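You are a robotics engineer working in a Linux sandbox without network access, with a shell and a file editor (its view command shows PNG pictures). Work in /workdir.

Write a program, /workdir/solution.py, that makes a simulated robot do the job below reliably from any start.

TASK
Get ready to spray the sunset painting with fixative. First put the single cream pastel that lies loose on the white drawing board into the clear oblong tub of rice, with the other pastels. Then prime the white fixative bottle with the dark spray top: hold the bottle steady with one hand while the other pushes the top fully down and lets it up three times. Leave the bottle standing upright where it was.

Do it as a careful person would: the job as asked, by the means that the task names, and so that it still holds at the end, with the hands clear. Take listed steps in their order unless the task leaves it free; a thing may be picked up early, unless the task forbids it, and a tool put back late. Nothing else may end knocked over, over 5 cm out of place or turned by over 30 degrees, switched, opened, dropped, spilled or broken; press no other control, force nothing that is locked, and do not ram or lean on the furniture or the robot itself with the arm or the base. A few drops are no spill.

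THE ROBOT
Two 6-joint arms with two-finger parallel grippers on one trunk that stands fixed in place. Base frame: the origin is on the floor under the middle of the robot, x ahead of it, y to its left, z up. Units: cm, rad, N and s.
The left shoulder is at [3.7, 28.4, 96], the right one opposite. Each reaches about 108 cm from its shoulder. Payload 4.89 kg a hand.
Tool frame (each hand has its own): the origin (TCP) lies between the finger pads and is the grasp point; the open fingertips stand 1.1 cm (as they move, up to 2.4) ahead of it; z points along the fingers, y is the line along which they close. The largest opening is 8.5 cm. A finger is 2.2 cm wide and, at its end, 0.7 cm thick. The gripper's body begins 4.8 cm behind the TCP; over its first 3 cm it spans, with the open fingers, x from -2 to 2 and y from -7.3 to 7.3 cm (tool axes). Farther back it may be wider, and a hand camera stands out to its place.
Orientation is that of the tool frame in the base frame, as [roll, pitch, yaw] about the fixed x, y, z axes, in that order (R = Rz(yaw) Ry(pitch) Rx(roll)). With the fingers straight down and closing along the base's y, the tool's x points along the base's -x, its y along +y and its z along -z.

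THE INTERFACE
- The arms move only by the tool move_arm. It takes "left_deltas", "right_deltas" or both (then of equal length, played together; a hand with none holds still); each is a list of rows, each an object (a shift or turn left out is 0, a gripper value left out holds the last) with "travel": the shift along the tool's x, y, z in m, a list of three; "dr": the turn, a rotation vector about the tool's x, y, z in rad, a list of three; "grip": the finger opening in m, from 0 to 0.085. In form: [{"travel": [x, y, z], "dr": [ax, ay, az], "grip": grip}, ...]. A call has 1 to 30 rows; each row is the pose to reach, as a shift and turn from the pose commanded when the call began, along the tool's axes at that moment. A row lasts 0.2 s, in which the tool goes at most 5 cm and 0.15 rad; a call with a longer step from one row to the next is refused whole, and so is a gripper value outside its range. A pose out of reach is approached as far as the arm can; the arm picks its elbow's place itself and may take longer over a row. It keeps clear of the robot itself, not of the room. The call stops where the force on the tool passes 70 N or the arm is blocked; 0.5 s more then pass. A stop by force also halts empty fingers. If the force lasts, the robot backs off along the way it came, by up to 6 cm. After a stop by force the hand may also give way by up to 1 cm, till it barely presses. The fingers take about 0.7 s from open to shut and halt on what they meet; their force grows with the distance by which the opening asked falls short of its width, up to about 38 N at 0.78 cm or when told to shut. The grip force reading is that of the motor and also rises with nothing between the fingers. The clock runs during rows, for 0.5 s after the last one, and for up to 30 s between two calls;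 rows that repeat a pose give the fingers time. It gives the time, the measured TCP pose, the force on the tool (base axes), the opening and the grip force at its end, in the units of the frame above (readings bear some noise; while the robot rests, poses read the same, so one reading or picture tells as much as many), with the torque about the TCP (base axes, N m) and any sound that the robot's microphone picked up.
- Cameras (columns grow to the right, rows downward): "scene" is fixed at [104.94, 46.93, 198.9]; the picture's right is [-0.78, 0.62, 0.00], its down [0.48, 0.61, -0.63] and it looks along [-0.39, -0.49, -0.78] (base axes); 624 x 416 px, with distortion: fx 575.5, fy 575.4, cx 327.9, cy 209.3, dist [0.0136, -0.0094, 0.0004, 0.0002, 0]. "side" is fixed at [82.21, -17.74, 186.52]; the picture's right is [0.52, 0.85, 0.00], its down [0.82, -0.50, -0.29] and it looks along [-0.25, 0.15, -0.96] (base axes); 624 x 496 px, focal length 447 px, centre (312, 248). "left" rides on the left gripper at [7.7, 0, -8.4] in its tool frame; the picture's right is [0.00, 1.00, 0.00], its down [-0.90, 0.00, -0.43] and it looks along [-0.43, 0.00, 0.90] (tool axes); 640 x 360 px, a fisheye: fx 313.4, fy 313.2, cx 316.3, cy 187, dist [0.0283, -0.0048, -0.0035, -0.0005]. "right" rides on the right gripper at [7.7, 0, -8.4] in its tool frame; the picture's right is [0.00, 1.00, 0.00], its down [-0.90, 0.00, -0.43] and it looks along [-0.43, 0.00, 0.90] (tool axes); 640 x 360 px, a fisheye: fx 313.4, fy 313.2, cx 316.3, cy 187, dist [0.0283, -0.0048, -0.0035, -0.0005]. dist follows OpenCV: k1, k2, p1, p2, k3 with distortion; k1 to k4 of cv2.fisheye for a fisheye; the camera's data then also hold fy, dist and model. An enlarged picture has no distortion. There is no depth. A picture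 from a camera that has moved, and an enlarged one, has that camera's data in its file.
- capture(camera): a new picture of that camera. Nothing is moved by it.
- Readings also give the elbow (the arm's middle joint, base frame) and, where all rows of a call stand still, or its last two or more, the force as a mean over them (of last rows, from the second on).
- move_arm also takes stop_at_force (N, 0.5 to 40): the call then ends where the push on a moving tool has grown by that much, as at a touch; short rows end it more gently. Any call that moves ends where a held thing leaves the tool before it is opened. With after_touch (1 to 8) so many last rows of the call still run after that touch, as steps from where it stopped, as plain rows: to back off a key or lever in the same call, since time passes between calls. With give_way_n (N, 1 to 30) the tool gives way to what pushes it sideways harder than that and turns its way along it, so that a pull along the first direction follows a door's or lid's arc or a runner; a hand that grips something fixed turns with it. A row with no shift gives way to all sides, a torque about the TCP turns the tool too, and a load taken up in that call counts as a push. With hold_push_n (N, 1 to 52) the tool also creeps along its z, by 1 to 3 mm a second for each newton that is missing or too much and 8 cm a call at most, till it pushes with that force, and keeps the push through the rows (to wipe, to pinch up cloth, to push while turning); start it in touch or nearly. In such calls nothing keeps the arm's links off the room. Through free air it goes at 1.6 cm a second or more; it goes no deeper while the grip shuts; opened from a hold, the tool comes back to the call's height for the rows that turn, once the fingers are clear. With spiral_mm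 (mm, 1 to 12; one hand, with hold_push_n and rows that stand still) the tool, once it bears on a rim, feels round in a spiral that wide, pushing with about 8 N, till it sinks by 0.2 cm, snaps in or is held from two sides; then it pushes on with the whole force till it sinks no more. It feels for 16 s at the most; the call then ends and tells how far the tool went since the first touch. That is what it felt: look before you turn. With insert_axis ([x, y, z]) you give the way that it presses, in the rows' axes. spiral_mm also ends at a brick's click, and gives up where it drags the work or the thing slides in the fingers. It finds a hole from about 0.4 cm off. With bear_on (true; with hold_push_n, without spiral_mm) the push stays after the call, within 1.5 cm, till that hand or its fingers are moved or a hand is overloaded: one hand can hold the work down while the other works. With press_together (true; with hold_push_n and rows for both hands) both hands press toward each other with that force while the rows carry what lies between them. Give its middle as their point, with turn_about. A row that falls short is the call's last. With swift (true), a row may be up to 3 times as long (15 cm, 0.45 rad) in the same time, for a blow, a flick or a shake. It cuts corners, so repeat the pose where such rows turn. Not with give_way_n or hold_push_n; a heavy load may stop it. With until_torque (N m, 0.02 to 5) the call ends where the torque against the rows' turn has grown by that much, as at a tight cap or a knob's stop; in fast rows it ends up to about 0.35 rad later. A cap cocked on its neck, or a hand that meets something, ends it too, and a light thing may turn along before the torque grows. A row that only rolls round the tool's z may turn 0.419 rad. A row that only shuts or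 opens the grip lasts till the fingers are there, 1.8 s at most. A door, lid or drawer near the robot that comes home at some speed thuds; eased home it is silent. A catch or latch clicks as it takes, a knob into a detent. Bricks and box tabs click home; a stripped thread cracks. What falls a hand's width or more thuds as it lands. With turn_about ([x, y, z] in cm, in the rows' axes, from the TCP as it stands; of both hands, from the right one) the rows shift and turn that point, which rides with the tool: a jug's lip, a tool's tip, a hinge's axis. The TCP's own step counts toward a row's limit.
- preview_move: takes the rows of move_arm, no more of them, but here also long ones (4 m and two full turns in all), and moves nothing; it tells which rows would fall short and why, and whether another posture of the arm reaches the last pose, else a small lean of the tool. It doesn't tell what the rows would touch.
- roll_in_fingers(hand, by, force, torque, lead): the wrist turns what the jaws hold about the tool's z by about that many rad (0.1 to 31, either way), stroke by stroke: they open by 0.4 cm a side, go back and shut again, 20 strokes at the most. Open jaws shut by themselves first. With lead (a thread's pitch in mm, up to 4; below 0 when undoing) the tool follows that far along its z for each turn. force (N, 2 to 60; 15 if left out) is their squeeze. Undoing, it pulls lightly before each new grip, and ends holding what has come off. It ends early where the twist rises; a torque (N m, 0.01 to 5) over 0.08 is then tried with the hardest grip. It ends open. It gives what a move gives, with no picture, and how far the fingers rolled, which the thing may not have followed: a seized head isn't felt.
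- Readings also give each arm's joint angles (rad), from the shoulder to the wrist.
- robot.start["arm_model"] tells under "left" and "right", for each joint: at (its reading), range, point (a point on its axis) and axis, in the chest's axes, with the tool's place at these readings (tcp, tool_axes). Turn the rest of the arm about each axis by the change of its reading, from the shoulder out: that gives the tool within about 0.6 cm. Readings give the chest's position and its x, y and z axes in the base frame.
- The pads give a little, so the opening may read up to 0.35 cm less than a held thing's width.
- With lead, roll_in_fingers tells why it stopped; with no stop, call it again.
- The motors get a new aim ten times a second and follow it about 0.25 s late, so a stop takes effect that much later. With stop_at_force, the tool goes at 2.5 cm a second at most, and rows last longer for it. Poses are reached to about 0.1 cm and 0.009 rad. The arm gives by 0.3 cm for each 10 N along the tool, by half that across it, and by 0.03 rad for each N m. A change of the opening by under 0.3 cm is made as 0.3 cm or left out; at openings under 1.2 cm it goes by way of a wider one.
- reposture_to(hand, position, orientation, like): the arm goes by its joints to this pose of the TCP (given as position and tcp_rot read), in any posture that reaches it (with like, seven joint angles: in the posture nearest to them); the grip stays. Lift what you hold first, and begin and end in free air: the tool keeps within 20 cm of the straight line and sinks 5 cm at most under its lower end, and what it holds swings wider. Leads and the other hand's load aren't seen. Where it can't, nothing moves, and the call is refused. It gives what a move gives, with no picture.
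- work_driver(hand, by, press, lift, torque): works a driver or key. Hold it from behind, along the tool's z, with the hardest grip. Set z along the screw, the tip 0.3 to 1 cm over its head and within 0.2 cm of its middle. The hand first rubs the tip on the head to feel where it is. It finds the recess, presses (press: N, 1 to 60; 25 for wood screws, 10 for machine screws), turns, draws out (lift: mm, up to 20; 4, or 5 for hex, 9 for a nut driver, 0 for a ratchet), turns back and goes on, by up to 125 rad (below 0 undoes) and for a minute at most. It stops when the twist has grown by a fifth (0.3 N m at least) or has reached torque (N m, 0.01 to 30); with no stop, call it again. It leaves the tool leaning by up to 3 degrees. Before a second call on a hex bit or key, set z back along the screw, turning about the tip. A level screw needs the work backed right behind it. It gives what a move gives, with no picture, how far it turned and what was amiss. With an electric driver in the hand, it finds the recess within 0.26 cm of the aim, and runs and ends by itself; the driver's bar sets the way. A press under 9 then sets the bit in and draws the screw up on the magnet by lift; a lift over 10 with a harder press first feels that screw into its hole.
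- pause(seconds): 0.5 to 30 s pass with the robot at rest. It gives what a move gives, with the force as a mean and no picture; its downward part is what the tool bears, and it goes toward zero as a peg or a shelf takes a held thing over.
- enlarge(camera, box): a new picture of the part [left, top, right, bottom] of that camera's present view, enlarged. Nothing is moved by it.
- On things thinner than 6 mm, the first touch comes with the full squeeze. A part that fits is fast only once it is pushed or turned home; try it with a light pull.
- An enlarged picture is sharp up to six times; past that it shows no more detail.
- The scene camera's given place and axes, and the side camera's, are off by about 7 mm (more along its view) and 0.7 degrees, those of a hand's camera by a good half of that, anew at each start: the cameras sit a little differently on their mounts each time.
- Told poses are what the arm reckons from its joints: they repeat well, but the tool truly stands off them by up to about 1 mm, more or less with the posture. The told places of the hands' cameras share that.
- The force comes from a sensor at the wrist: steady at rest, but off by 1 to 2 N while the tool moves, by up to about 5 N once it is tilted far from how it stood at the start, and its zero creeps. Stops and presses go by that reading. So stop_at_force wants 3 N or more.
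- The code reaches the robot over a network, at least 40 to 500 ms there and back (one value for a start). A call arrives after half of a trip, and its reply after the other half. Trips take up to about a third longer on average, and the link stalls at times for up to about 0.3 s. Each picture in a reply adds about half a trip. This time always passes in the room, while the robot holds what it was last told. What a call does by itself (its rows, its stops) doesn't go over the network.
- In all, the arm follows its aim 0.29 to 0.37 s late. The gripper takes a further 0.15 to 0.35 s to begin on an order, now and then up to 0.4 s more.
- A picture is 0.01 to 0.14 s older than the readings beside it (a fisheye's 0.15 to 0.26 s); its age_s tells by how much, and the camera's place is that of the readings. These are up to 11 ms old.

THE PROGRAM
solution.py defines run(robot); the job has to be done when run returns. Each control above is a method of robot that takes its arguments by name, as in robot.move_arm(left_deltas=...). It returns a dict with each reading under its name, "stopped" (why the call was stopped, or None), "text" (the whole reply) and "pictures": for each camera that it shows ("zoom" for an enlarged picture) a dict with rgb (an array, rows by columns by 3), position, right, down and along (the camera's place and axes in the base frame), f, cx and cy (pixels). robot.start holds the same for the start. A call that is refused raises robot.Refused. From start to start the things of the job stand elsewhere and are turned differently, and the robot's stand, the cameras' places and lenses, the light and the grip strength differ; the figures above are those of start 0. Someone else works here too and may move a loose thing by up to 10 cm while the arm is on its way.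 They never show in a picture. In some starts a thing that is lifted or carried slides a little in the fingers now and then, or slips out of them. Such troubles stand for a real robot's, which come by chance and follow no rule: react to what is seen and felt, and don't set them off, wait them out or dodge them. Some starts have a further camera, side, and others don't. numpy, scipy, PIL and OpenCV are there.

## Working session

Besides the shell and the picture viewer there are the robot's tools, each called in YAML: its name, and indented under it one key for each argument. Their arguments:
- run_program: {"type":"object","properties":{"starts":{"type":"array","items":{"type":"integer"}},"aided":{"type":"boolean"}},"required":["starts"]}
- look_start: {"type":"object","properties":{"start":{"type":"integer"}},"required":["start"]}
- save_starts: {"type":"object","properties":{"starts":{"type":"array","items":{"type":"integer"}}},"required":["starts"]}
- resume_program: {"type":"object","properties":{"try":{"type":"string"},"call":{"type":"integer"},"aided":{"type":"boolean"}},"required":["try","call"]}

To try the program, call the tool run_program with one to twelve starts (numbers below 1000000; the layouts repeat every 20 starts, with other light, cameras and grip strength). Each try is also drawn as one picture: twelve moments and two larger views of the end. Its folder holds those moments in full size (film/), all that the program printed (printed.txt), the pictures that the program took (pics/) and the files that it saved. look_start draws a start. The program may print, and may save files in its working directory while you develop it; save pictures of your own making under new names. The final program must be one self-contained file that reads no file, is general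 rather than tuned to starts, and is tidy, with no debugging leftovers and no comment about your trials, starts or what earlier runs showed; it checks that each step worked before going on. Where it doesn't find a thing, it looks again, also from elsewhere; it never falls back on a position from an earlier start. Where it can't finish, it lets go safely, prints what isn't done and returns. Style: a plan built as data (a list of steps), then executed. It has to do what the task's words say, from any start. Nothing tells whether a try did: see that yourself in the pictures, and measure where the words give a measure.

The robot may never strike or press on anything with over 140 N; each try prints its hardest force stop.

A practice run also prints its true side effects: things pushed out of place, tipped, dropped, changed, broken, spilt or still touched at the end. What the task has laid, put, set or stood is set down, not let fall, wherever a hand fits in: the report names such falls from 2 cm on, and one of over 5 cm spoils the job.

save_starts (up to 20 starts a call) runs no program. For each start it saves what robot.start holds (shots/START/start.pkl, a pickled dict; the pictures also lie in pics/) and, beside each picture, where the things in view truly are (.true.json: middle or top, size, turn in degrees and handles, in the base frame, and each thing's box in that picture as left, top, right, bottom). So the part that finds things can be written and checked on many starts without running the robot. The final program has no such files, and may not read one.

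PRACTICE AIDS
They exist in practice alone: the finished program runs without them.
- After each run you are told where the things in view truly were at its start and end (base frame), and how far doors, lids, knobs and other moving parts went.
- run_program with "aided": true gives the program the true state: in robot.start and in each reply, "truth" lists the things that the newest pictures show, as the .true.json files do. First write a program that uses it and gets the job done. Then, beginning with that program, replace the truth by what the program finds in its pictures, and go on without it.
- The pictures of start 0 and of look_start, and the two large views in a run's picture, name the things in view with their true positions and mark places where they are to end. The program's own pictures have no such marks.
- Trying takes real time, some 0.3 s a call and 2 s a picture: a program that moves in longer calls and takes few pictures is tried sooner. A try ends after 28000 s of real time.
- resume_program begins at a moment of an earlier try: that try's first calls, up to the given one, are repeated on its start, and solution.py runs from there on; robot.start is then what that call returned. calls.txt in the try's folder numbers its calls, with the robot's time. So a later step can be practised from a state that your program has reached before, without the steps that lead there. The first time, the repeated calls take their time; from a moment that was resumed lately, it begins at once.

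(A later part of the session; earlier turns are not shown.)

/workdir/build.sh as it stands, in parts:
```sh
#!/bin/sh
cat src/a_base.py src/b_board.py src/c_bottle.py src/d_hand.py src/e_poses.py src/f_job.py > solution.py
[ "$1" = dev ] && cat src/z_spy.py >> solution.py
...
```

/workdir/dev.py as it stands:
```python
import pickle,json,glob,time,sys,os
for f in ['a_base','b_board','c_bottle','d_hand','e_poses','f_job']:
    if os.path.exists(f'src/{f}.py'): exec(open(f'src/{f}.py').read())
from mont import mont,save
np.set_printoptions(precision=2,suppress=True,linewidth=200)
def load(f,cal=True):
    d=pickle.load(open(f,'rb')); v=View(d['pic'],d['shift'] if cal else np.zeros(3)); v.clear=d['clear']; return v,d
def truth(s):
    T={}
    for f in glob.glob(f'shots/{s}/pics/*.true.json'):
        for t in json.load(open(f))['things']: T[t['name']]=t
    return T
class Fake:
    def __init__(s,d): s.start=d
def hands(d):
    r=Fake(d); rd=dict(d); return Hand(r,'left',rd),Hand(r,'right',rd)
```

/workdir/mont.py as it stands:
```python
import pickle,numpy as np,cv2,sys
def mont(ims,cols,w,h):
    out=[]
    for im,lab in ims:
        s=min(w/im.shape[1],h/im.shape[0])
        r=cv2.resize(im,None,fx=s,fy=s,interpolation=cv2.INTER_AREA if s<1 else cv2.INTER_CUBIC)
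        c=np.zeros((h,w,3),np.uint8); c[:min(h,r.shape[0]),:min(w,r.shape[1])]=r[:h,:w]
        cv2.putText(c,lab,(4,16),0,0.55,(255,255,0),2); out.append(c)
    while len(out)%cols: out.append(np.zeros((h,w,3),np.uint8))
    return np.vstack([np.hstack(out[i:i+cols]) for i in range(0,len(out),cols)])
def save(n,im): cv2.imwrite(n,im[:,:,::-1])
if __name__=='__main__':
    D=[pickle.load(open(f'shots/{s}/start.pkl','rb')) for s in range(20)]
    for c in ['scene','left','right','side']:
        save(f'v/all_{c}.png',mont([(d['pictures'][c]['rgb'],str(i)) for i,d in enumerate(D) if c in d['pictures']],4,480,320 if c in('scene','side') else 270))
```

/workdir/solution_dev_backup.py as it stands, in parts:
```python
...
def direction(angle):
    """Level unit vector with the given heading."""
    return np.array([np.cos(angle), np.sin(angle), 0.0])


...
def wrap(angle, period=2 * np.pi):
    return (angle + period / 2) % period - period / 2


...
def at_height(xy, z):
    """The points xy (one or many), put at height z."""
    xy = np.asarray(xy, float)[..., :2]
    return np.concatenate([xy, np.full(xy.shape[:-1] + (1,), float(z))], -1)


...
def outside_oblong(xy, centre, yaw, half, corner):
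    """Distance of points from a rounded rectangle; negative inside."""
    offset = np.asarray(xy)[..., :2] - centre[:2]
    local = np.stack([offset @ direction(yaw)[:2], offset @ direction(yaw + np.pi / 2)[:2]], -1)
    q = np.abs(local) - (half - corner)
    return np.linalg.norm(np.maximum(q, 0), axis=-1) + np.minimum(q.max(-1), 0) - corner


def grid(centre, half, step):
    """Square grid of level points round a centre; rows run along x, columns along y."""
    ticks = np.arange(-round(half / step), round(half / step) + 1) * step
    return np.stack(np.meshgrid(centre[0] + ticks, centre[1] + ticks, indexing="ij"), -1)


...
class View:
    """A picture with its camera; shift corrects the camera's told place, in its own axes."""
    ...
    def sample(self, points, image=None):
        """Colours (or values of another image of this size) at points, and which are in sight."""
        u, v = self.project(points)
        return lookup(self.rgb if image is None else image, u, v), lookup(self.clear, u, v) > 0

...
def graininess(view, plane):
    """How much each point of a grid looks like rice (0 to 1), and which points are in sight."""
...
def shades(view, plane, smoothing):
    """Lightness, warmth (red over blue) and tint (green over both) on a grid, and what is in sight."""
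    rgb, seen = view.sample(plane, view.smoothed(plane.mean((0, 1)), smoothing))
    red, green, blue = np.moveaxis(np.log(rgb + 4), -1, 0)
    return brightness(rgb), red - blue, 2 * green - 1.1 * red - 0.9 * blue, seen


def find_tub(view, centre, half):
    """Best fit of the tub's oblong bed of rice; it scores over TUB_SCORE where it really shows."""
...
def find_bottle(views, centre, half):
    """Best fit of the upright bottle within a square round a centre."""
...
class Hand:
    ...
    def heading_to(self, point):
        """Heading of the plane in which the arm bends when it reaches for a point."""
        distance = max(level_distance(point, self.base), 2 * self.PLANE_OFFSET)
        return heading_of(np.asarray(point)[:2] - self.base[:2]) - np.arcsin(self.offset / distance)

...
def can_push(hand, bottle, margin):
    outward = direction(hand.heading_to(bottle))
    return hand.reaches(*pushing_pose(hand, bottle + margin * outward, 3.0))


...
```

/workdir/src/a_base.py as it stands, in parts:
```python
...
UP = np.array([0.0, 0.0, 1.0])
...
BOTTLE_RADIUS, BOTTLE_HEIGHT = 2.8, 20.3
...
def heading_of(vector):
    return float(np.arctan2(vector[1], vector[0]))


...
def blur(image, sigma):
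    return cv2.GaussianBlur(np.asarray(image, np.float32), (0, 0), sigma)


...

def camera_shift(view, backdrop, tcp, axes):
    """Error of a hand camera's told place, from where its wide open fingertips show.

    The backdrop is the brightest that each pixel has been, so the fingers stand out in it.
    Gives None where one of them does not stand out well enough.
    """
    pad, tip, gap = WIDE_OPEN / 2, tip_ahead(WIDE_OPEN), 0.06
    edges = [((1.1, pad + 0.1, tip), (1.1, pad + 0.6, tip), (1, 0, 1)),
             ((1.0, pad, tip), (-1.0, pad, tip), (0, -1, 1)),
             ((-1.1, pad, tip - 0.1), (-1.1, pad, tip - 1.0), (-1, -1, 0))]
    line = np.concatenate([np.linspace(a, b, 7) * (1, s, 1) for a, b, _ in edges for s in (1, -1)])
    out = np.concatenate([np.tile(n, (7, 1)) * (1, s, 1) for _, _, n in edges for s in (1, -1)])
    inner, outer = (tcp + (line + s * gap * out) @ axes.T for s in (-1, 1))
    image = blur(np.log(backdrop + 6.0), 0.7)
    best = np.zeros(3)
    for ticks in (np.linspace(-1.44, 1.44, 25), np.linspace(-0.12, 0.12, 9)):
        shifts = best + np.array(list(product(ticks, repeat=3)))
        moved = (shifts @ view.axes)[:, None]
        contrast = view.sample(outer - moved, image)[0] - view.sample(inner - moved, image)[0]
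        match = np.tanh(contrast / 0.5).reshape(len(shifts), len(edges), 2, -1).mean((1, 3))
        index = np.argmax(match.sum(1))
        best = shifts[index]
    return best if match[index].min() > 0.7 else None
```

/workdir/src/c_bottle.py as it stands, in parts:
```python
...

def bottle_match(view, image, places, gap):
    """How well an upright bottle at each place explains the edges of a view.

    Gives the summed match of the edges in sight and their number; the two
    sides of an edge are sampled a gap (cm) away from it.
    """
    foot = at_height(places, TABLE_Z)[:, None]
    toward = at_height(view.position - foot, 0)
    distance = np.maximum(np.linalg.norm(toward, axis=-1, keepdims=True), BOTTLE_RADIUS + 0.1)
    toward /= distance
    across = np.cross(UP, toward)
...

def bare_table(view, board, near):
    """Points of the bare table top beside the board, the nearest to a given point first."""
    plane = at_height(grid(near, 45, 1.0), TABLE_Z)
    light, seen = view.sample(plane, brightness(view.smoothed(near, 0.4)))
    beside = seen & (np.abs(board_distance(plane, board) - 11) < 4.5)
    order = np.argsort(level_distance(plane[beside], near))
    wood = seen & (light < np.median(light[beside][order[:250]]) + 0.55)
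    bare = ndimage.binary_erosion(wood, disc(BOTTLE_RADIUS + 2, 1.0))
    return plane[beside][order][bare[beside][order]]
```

View /workdir/v/a.png

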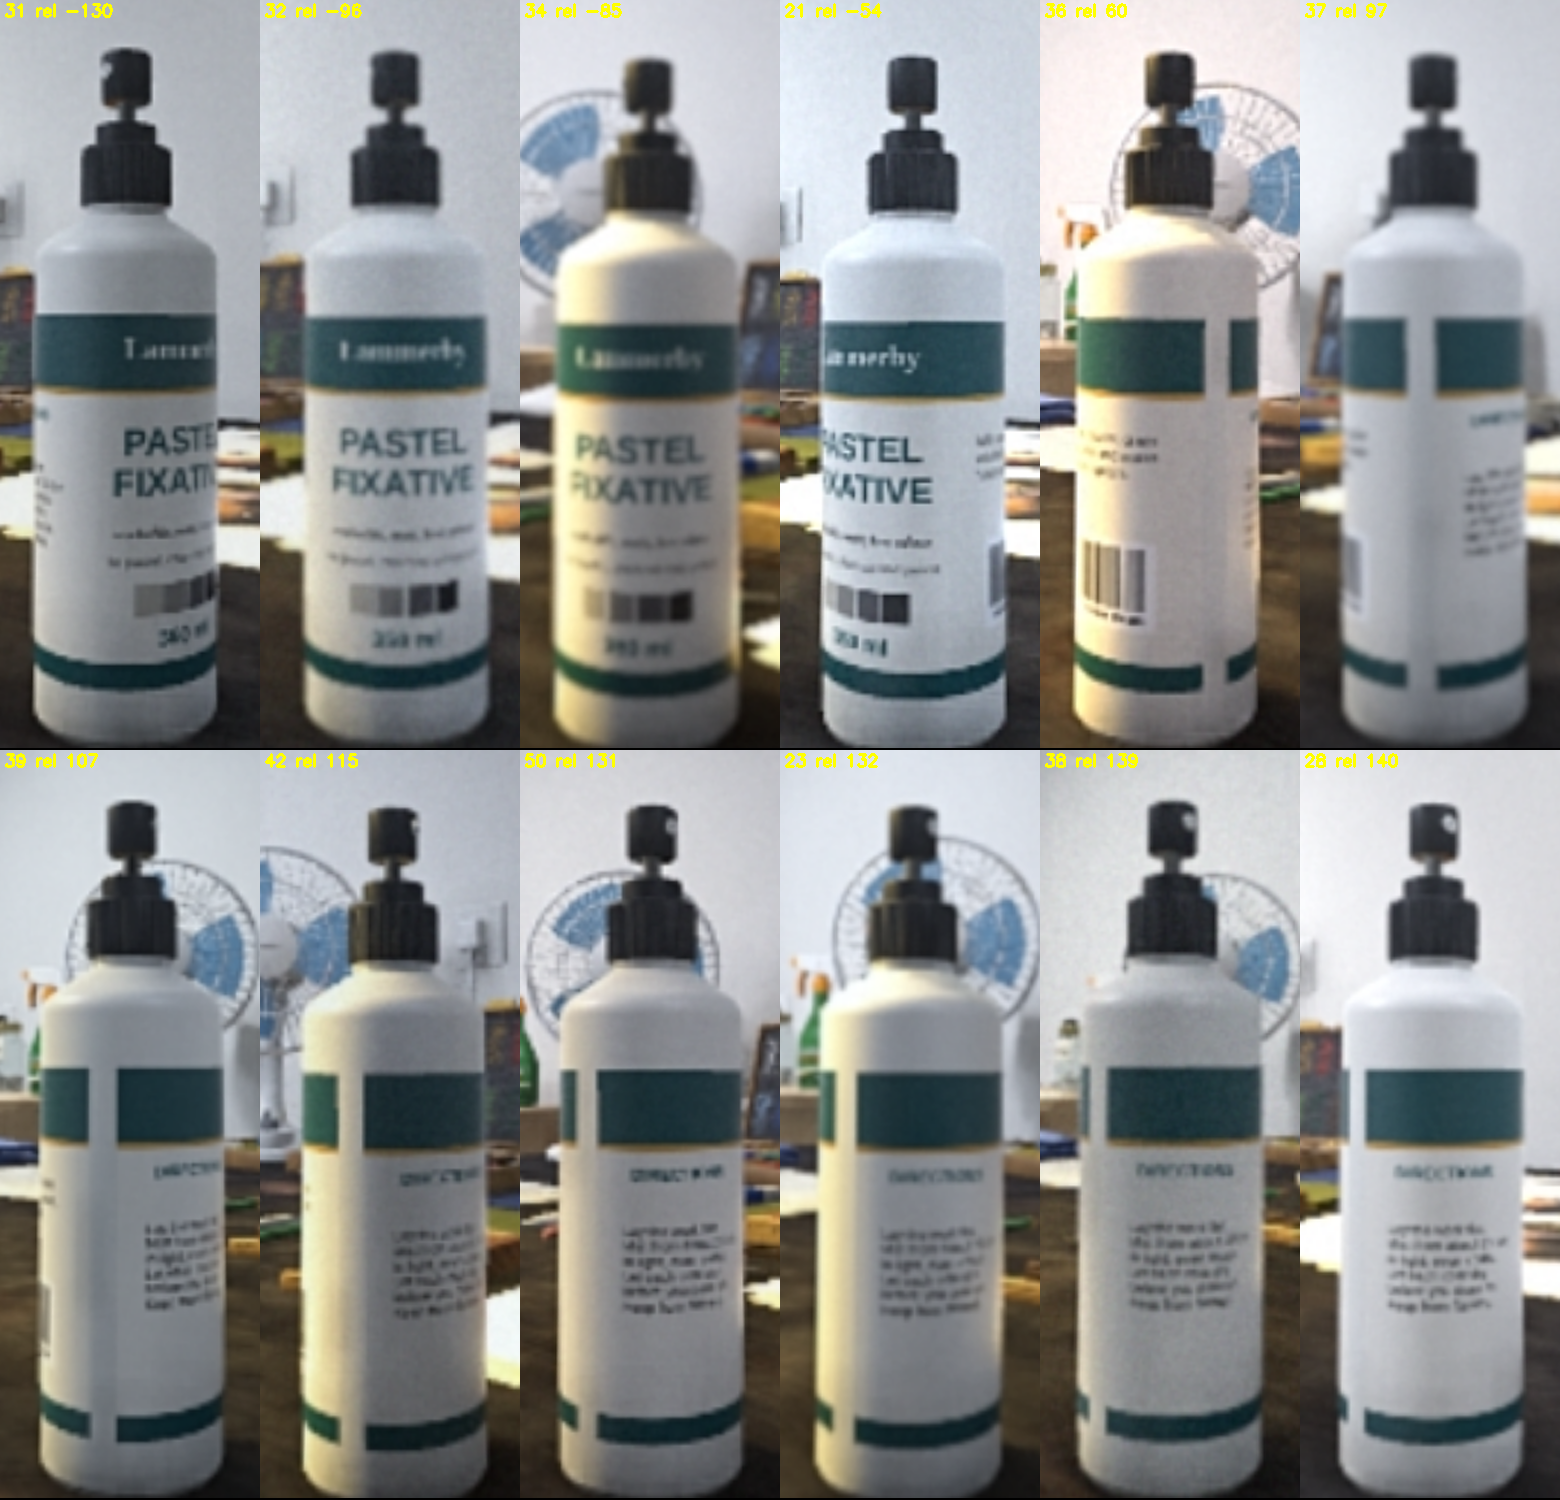

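```bash
cd /workdir; cat > t7.py <<'EOF'
exec(open('dev.py').read())
ims=[]
for s in range(20):
    T=truth(s); b=T['fixative bottle']; c=np.array(b['centre']); d=pickle.load(open(f'shots/{s}/start.pkl','rb'))
    L,R=hands(d)
    print(s,c[:2],b['yaw'],'nozzle',round(np.degrees(wrap(np.radians(b['yaw']+180)))),'can',can_push(R,c,0.5),'left heading',round(np.degrees(L.heading_to(c))))
    v=View(d['pictures']['scene']); pl=at_height(grid((95,5),55,0.3),BOARD_Z); im,seen=v.sample(pl); im=(im*seen[...,None]).astype(np.uint8)[::-1,::-1].copy()
    def px(p): return (int((60-p[1])/0.3),int((150-p[0])/0.3))
    cv2.arrowedLine(im,px(c),px(c-30*direction(np.radians(b['yaw']))),(0,255,0),2)
    ims.append((im,str(s)))
save('v/a.png',mont(ims,5,367,367))
EOF
python t7.py
```

```text
0 [66.5  8.6] 87.0 nozzle -93 can True left heading -18
1 [70.1 13.1] -139.0 nozzle 41 can True left heading -13
2 [91.1 27.2] 64.0 nozzle -116 can False left heading -1
3 [89.3 38.5] 55.0 nozzle -125 can False left heading 7
4 [80.5 20. ] -93.0 nozzle 87 can False left heading -7
5 [80.  28.5] 76.0 nozzle -104 can False left heading 0
6 [77.   8.4] 84.0 nozzle -96 can True left heading -15
7 [81.5 36.4] 91.0 nozzle -89 can False left heading 6
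8 [67.5 12.8] 26.0 nozzle -154 can True left heading -14
9 [74.4 12.6] -103.0 nozzle 77 can True left heading -13
10 [85.1 34.4] 53.0 nozzle -127 can False left heading 4
11 [68.4 14.9] -62.0 nozzle 118 can True left heading -12
12 [72.2 14.7] -96.0 nozzle 84 can True left heading -12
13 [83.7 27.9] -169.0 nozzle 11 can False left heading -1
14 [94.3 34.4] -92.0 nozzle 88 can False left heading 4
15 [86.4 29.4] 0.0 nozzle -180 can False left heading 1
16 [92.1 36.9] 125.0 nozzle -55 can False left heading 6
17 [67.1 19.6] 74.0 nozzle -106 can True left heading -8
18 [77.1 39. ] 50.0 nozzle -130 can False left heading 8
19 [75.  36.1] 79.0 nozzle -101 can False left heading 6
```

View /workdir/v/a.png

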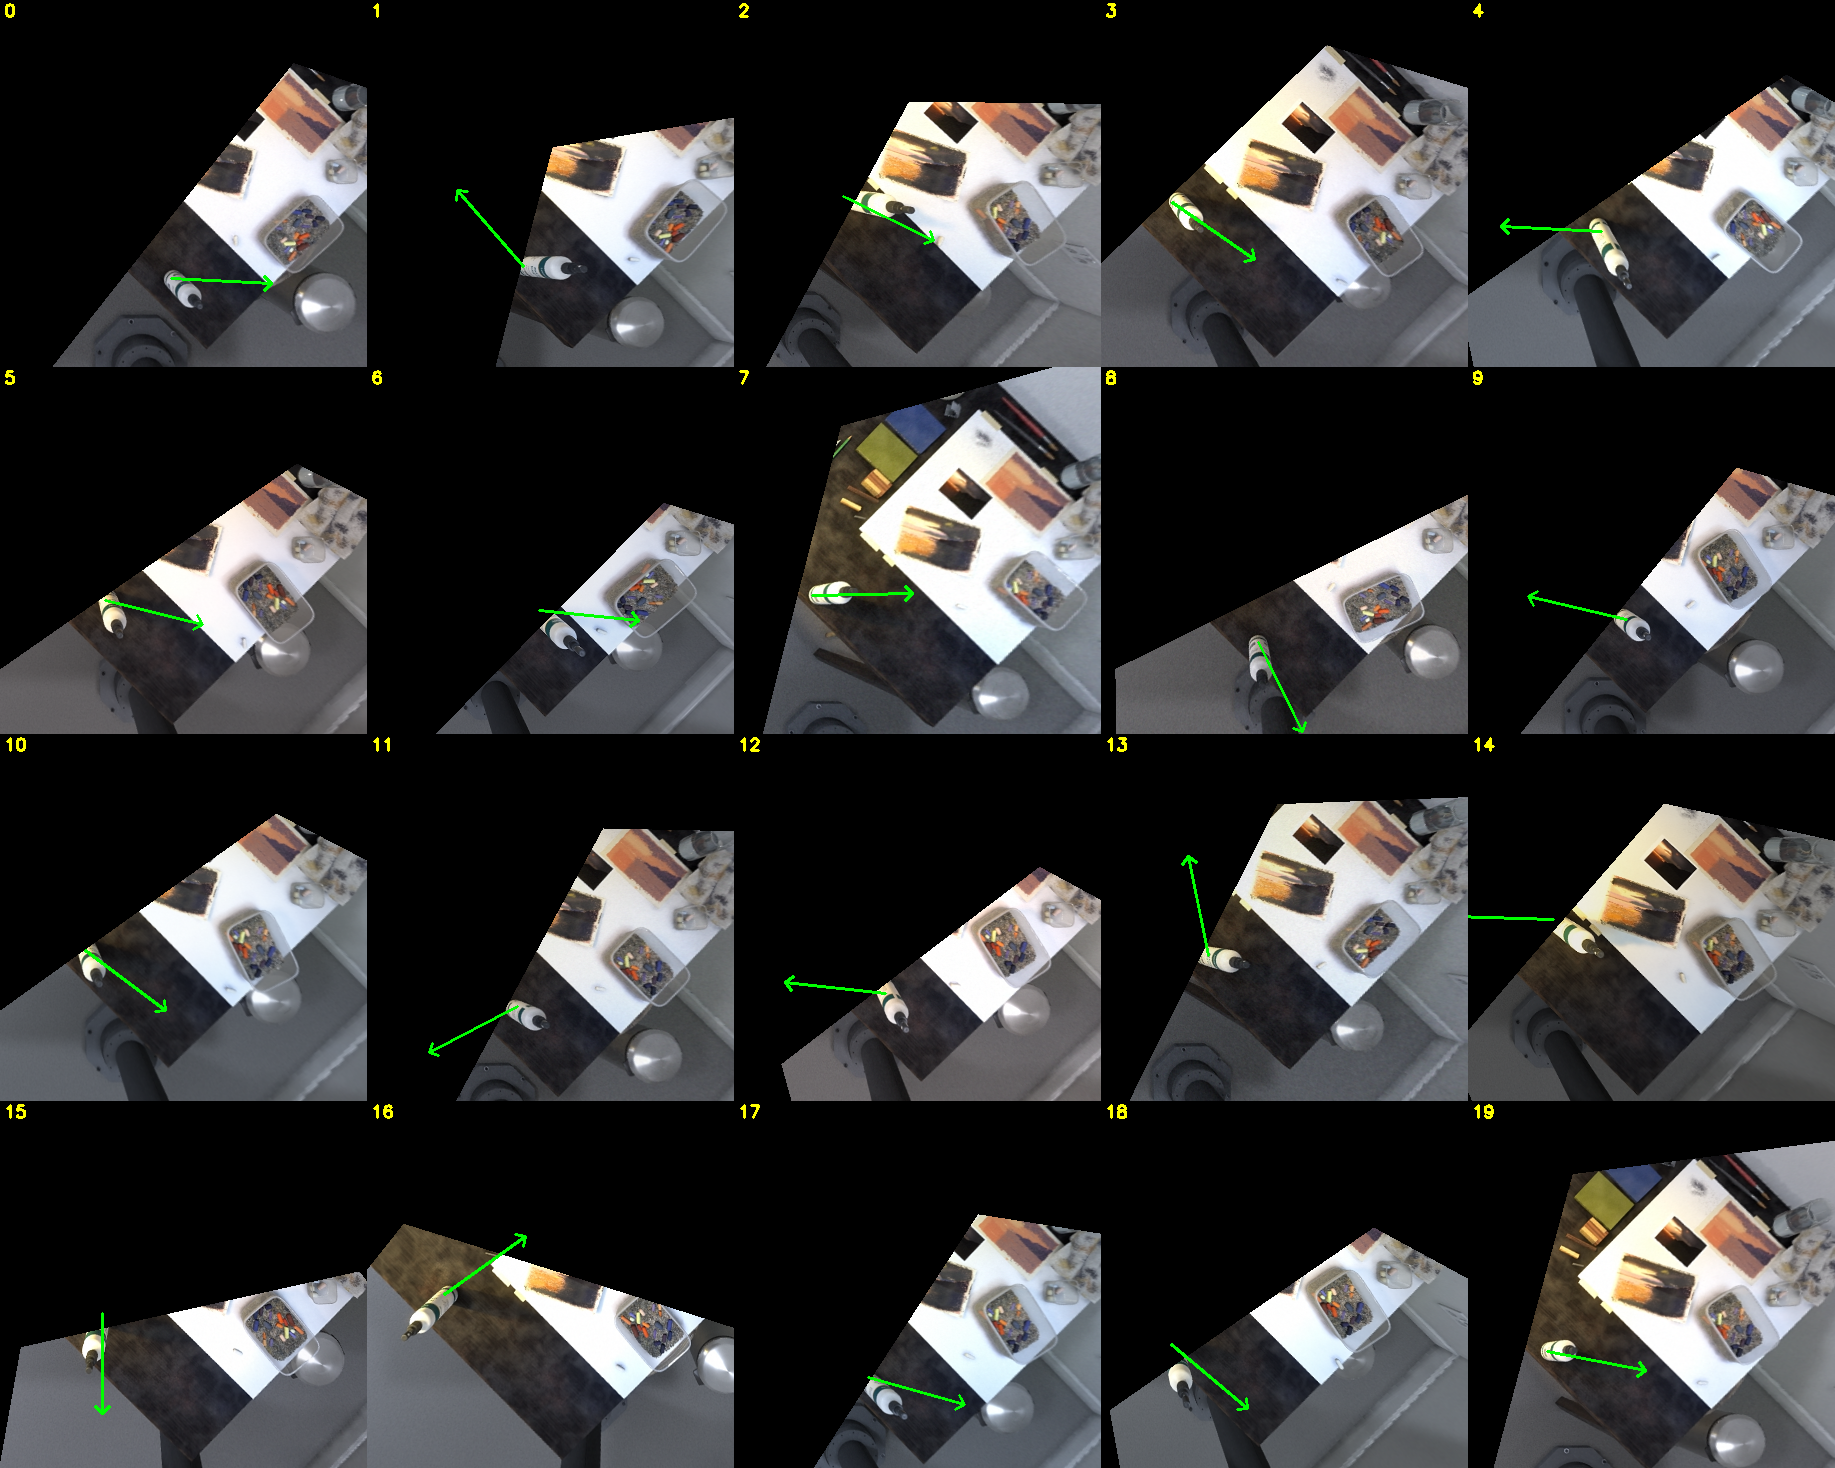

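```bash
cd /workdir; cat > t7.py <<'EOF'
exec(open('dev.py').read())
ang=np.radians(np.arange(-180,180,0.5)); zs=np.arange(13.5,0,-0.025)
tot=0;cnt=0
for d in sorted(glob.glob('runs/00[456]_*')):
    fs=sorted(glob.glob(d+'/v*l.pkl'))
    if len(fs)<4: continue
    for f in fs[2:5]:
        v,D=load(f); T=D['truth']['fixative bottle']; c=find_bottle([v],np.array(T['centre']),1).place
        n=np.stack([direction(a) for a in ang+np.radians(T['yaw']+180)])
        P=c+BOTTLE_RADIUS*n[None]+zs[:,None,None]*UP
        im,seen=v.sample(P); g=im.mean(-1)
        to=at_height(v.position-P[0],0); facing=(to*n).sum(-1)/np.linalg.norm(to,axis=-1)
        white=np.percentile(np.where(seen,g,0),80,axis=0)
        w=seen*np.clip(facing-0.3,0,1)**2
        tot=tot+w*g/(white+1); cnt=cnt+w
im=np.clip(tot/(cnt+1e-6)*230,0,255).astype(np.uint8); im=cv2.resize(im,None,fx=2,fy=2); im=np.dstack([im]*3).copy()
for a in range(-180,180,20): cv2.putText(im,str(a),((a+180)*4,20),0,0.5,(255,0,0),1); cv2.line(im,((a+180)*4,0),((a+180)*4,1080),(255,100,100),1)
for z in range(1,14): y=int((13.5-z)*80); cv2.putText(im,str(z),(0,y),0,0.5,(255,0,0),1); cv2.line(im,(0,y),(1440,y),(255,100,100),1)
save('v/a.png',im)
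EOF
python t7.py
```

```text
(no output)
```

View /workdir/v/a.png

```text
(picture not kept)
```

```bash
cd /workdir; python - <<'EOF'
s=open('src/a_base.py').read()
s=s.replace('''def camera_shift(''','''def likeness(first, second):
    """Correlation of two sets of values: 1 where they rise and fall together, 0 where unrelated."""
    first, second = first - first.mean(), second - second.mean()
    return float(np.sum(first * second) / (np.linalg.norm(first) * np.linalg.norm(second) + 1e-9))


def camera_shift(''')
open('src/a_base.py','w').write(s)
s=open('src/c_bottle.py').read()
s=s.replace('''

def bottle_match(''','''# The print on the label: from and to (degrees round from the nozzle), bottom and top, and how dark.
LABEL = [(-82, 262, 10.0, 12.1, 0.65), (-82, 262, 1.7, 2.4, 0.7), (50, 130, 10.9, 11.5, 0.45),
         (47, 133, 7.1, 9.0, 0.3), (42, 138, 5.1, 6.2, 0.1), (57, 90, 3.8, 4.6, 0.3),
         (90, 123, 3.8, 4.6, 0.65), (70, 110, 2.9, 3.3, 0.3), (166, 234, 7.6, 8.9, 0.17),
         (177, 227, 3.5, 5.7, 0.3), (-60, 0, 9.1, 9.4, 0.25), (-65, 0, 5.4, 7.8, 0.2)]


def bottle_match(''',1)
s=s.replace('''def bare_table(''','''def find_nozzle(view, bottle):
    """Which way the nozzle points, told by the part of the label that faces the camera."""
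    degrees, heights = np.arange(0, 360, 2), np.arange(1.0, 12.8, 0.1)
    label = np.zeros((len(heights), len(degrees)))
    for start, end, bottom, top, dark in LABEL:
        label[np.ix_((bottom <= heights) & (heights <= top), (degrees - start) % 360 <= end - start)] = dark
    facing, window = heading_of(view.position - bottle), np.arange(-28, 29)
    round_it = np.array([direction(facing + np.radians(2 * column)) for column in window])
    grey, seen = view.sample(bottle + BOTTLE_RADIUS * round_it + heights[:, None, None] * UP,
                             view.rgb.mean(-1))
    rows = seen.all(1)
    if rows.mean() < 0.6:
        return Found(bottle, 0.0, 0.0)

    def pattern(darkness):
        darkness = blur(darkness, 2)
        return darkness - darkness.mean(1, keepdims=True)

    shown = pattern(1 - grey[rows] / (np.percentile(grey[rows], 88, axis=0) + 1))
    scores = [likeness(shown, pattern(label[rows].take(window + column, 1, mode="wrap")))
              for column in range(len(degrees))]
    return Found(bottle, wrap(facing - np.radians(degrees[np.argmax(scores)])), max(scores))


def bare_table(''',1)
open('src/c_bottle.py','w').write(s)
EOF
cat > t7.py <<'EOF'
exec(open('dev.py').read())
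for d in sorted(glob.glob('runs/00[2-6]_*')):
    fs=sorted(glob.glob(d+'/v*l.pkl'))
    if len(fs)<4: continue
    out=[]
    for f in fs[1:]:
        v,D=load(f); T=D['truth']['fixative bottle']; c=find_bottle([v],np.array(T['centre']),1).place
        t=time.process_time(); n=find_nozzle(v,c)
        out.append(f"{np.degrees(wrap(n.yaw-np.radians(T['yaw']+180))):4.0f} ({n.score:.2f})")
    print(d[-2:],T['yaw'],*out,round(time.process_time()-t,2))
EOF
python t7.py
```

```text
21 -139.0    2 (0.75)    2 (0.90)    2 (0.86)   -2 (0.61)    2 (0.86) 0.02
23 53.0   -2 (0.88)   -0 (0.92)   -1 (0.85)   -1 (0.59)   -1 (0.74)   -1 (0.73)   -3 (0.69)   -2 (0.91) 0.02
28 28.0   -1 (0.92)    0 (0.95)    1 (0.94)   -1 (0.41)   -1 (0.94) 0.02
31 -59.0   -3 (0.69)   -2 (0.90)   -5 (0.78) -127 (0.42)   -2 (0.84) 0.02
32 -95.0    0 (0.79)    2 (0.86)    2 (0.78)  -98 (0.43)    3 (0.84) 0.02
34 -93.0    4 (0.46)   -0 (0.87)    2 (0.73)   -1 (0.44)   -5 (0.52)   -5 (0.52)   -1 (0.45)   -1 (0.80) 0.02
36 131.0    1 (0.90)    0 (0.92)    1 (0.69)    1 (0.52)    3 (0.72)    3 (0.54)    1 (0.74)    2 (0.88) 0.02
37 73.0    0 (0.86)   -1 (0.92)   -2 (0.87)   -1 (0.52)   -1 (0.92) 0.02
38 57.0   -1 (0.93)   -1 (0.92)    1 (0.82)    2 (0.76)   -1 (0.78)   -1 (0.69)   -4 (0.83)   -2 (0.89) 0.02
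39 79.0   -0 (0.88)   -1 (0.92)   -1 (0.76)   -3 (0.43)   -3 (0.49)   -2 (0.44)   -1 (0.43)   -1 (0.93) 0.02
42 60.0   -3 (0.87)   -1 (0.94)   -0 (0.90)   -2 (0.36)  144 (0.26)  164 (0.27)   -0 (0.62)   -1 (0.94) 0.02
50 54.0   -1 (0.91)   -1 (0.95)   -1 (0.85)   -2 (0.70)   -2 (0.76)   -3 (0.74)   -1 (0.80)   -2 (0.92) 0.02
```

```bash
cd /workdir; cat > t7.py <<'EOF'
exec(open('dev.py').read())
import re
def looks(view, plane):
    light, warmth, tint, seen = shades(view, plane + 0.3 * UP, 0.3)
    return np.stack([warmth, 1.5*tint, 0.3*graininess(view, plane)[0]], -1), seen
def cmp(A,sa,view,plane,region):
    B,sb=looks(view,plane); best=-1
    for s in product(range(-4,5,2),repeat=2):
        b,k=np.roll(B,s,(0,1)),np.roll(sb,s,(0,1))&sa&region
        if k.sum()<50: continue
        best=max(best,likeness(A[k]-A[k].mean(0),b[k]-b[k].mean(0)))
    return best,(sb&sa&region).sum()/region.sum()
rng=np.random.default_rng(0); ims=[]
for d in sorted(glob.glob('runs/00[56]_*')):
    log=open(d+'/log.txt').read()
    a=re.findall(r'(\d+) enlarge',log.split('## aim at the pastel')[0])[-1]
    b=re.findall(r'(\d+) enlarge',log.split('## lay the pastel')[1])[0]
    va,D=load(f'{d}/v{int(a):03d}r.pkl'); vb,_=load(f'{d}/v{int(b):03d}r.pkl')
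    tub=find_tub(va,np.array(D['truth']['rice tub']['centre']),3)
    plane=at_height(grid(tub.place,RICE_HALF[0]+3,0.2),RICE_Z)
    region=outside_oblong(plane,tub.place,tub.yaw,RICE_HALF,RICE_CORNER)<1.0
    A,sa=looks(va,plane)
    t=time.process_time(); s,share=cmp(A,sa,vb,plane,region); t=time.process_time()-t
    neg=[]
    for dist in (1.5,2,3,5,8):
        r=[]
        for k in range(6):
            A2,s2=looks(va,plane+dist*direction(k*1.05+0.3)); r.append(cmp(A2,s2,vb,plane,region)[0])
        neg.append(max(r))
    print(d[-2:],f'{s:.2f} share {share:.2f} t {t:.2f}',np.array(neg))
    ia,_=va.sample(plane); ib,sb=vb.sample(plane); ims+=[(ia.astype(np.uint8),d[-2:]),((ib*sb[...,None]).astype(np.uint8),'')]
save('v/a.png',mont(ims,6,280,280))
EOF
python t7.py
```

```text
21 0.94 share 0.89 t 0.06 [0.93 0.84 0.45 0.17 0.14]
23 0.95 share 0.69 t 0.05 [0.91 0.66 0.32 0.24 0.33]
28 0.92 share 0.91 t 0.06 [0.9  0.72 0.37 0.26 0.17]
31 0.96 share 0.58 t 0.06 [0.91 0.69 0.47 0.25 0.31]
32 0.87 share 0.62 t 0.05 [0.87 0.72 0.44 0.34 0.35]
33 0.86 share 0.37 t 0.04 [0.84 0.74 0.57 0.34 0.16]
34 0.95 share 0.72 t 0.05 [0.94 0.78 0.44 0.26 0.31]
35 0.91 share 0.39 t 0.05 [0.84 0.61 0.35 0.46 0.24]
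36 0.94 share 0.91 t 0.06 [0.93 0.7  0.35 0.24 0.3 ]
37 0.92 share 0.88 t 0.05 [0.94 0.84 0.48 0.23 0.25]
38 0.87 share 0.61 t 0.05 [0.9  0.78 0.42 0.29 0.31]
39 0.95 share 0.86 t 0.05 [0.92 0.76 0.39 0.25 0.28]
42 0.97 share 0.86 t 0.06 [0.9  0.66 0.37 0.2  0.36]
45 0.89 share 0.39 t 0.05 [0.86 0.67 0.34 0.42 0.25]
50 0.93 share 0.86 t 0.05 [0.86 0.64 0.38 0.18 0.32]
```

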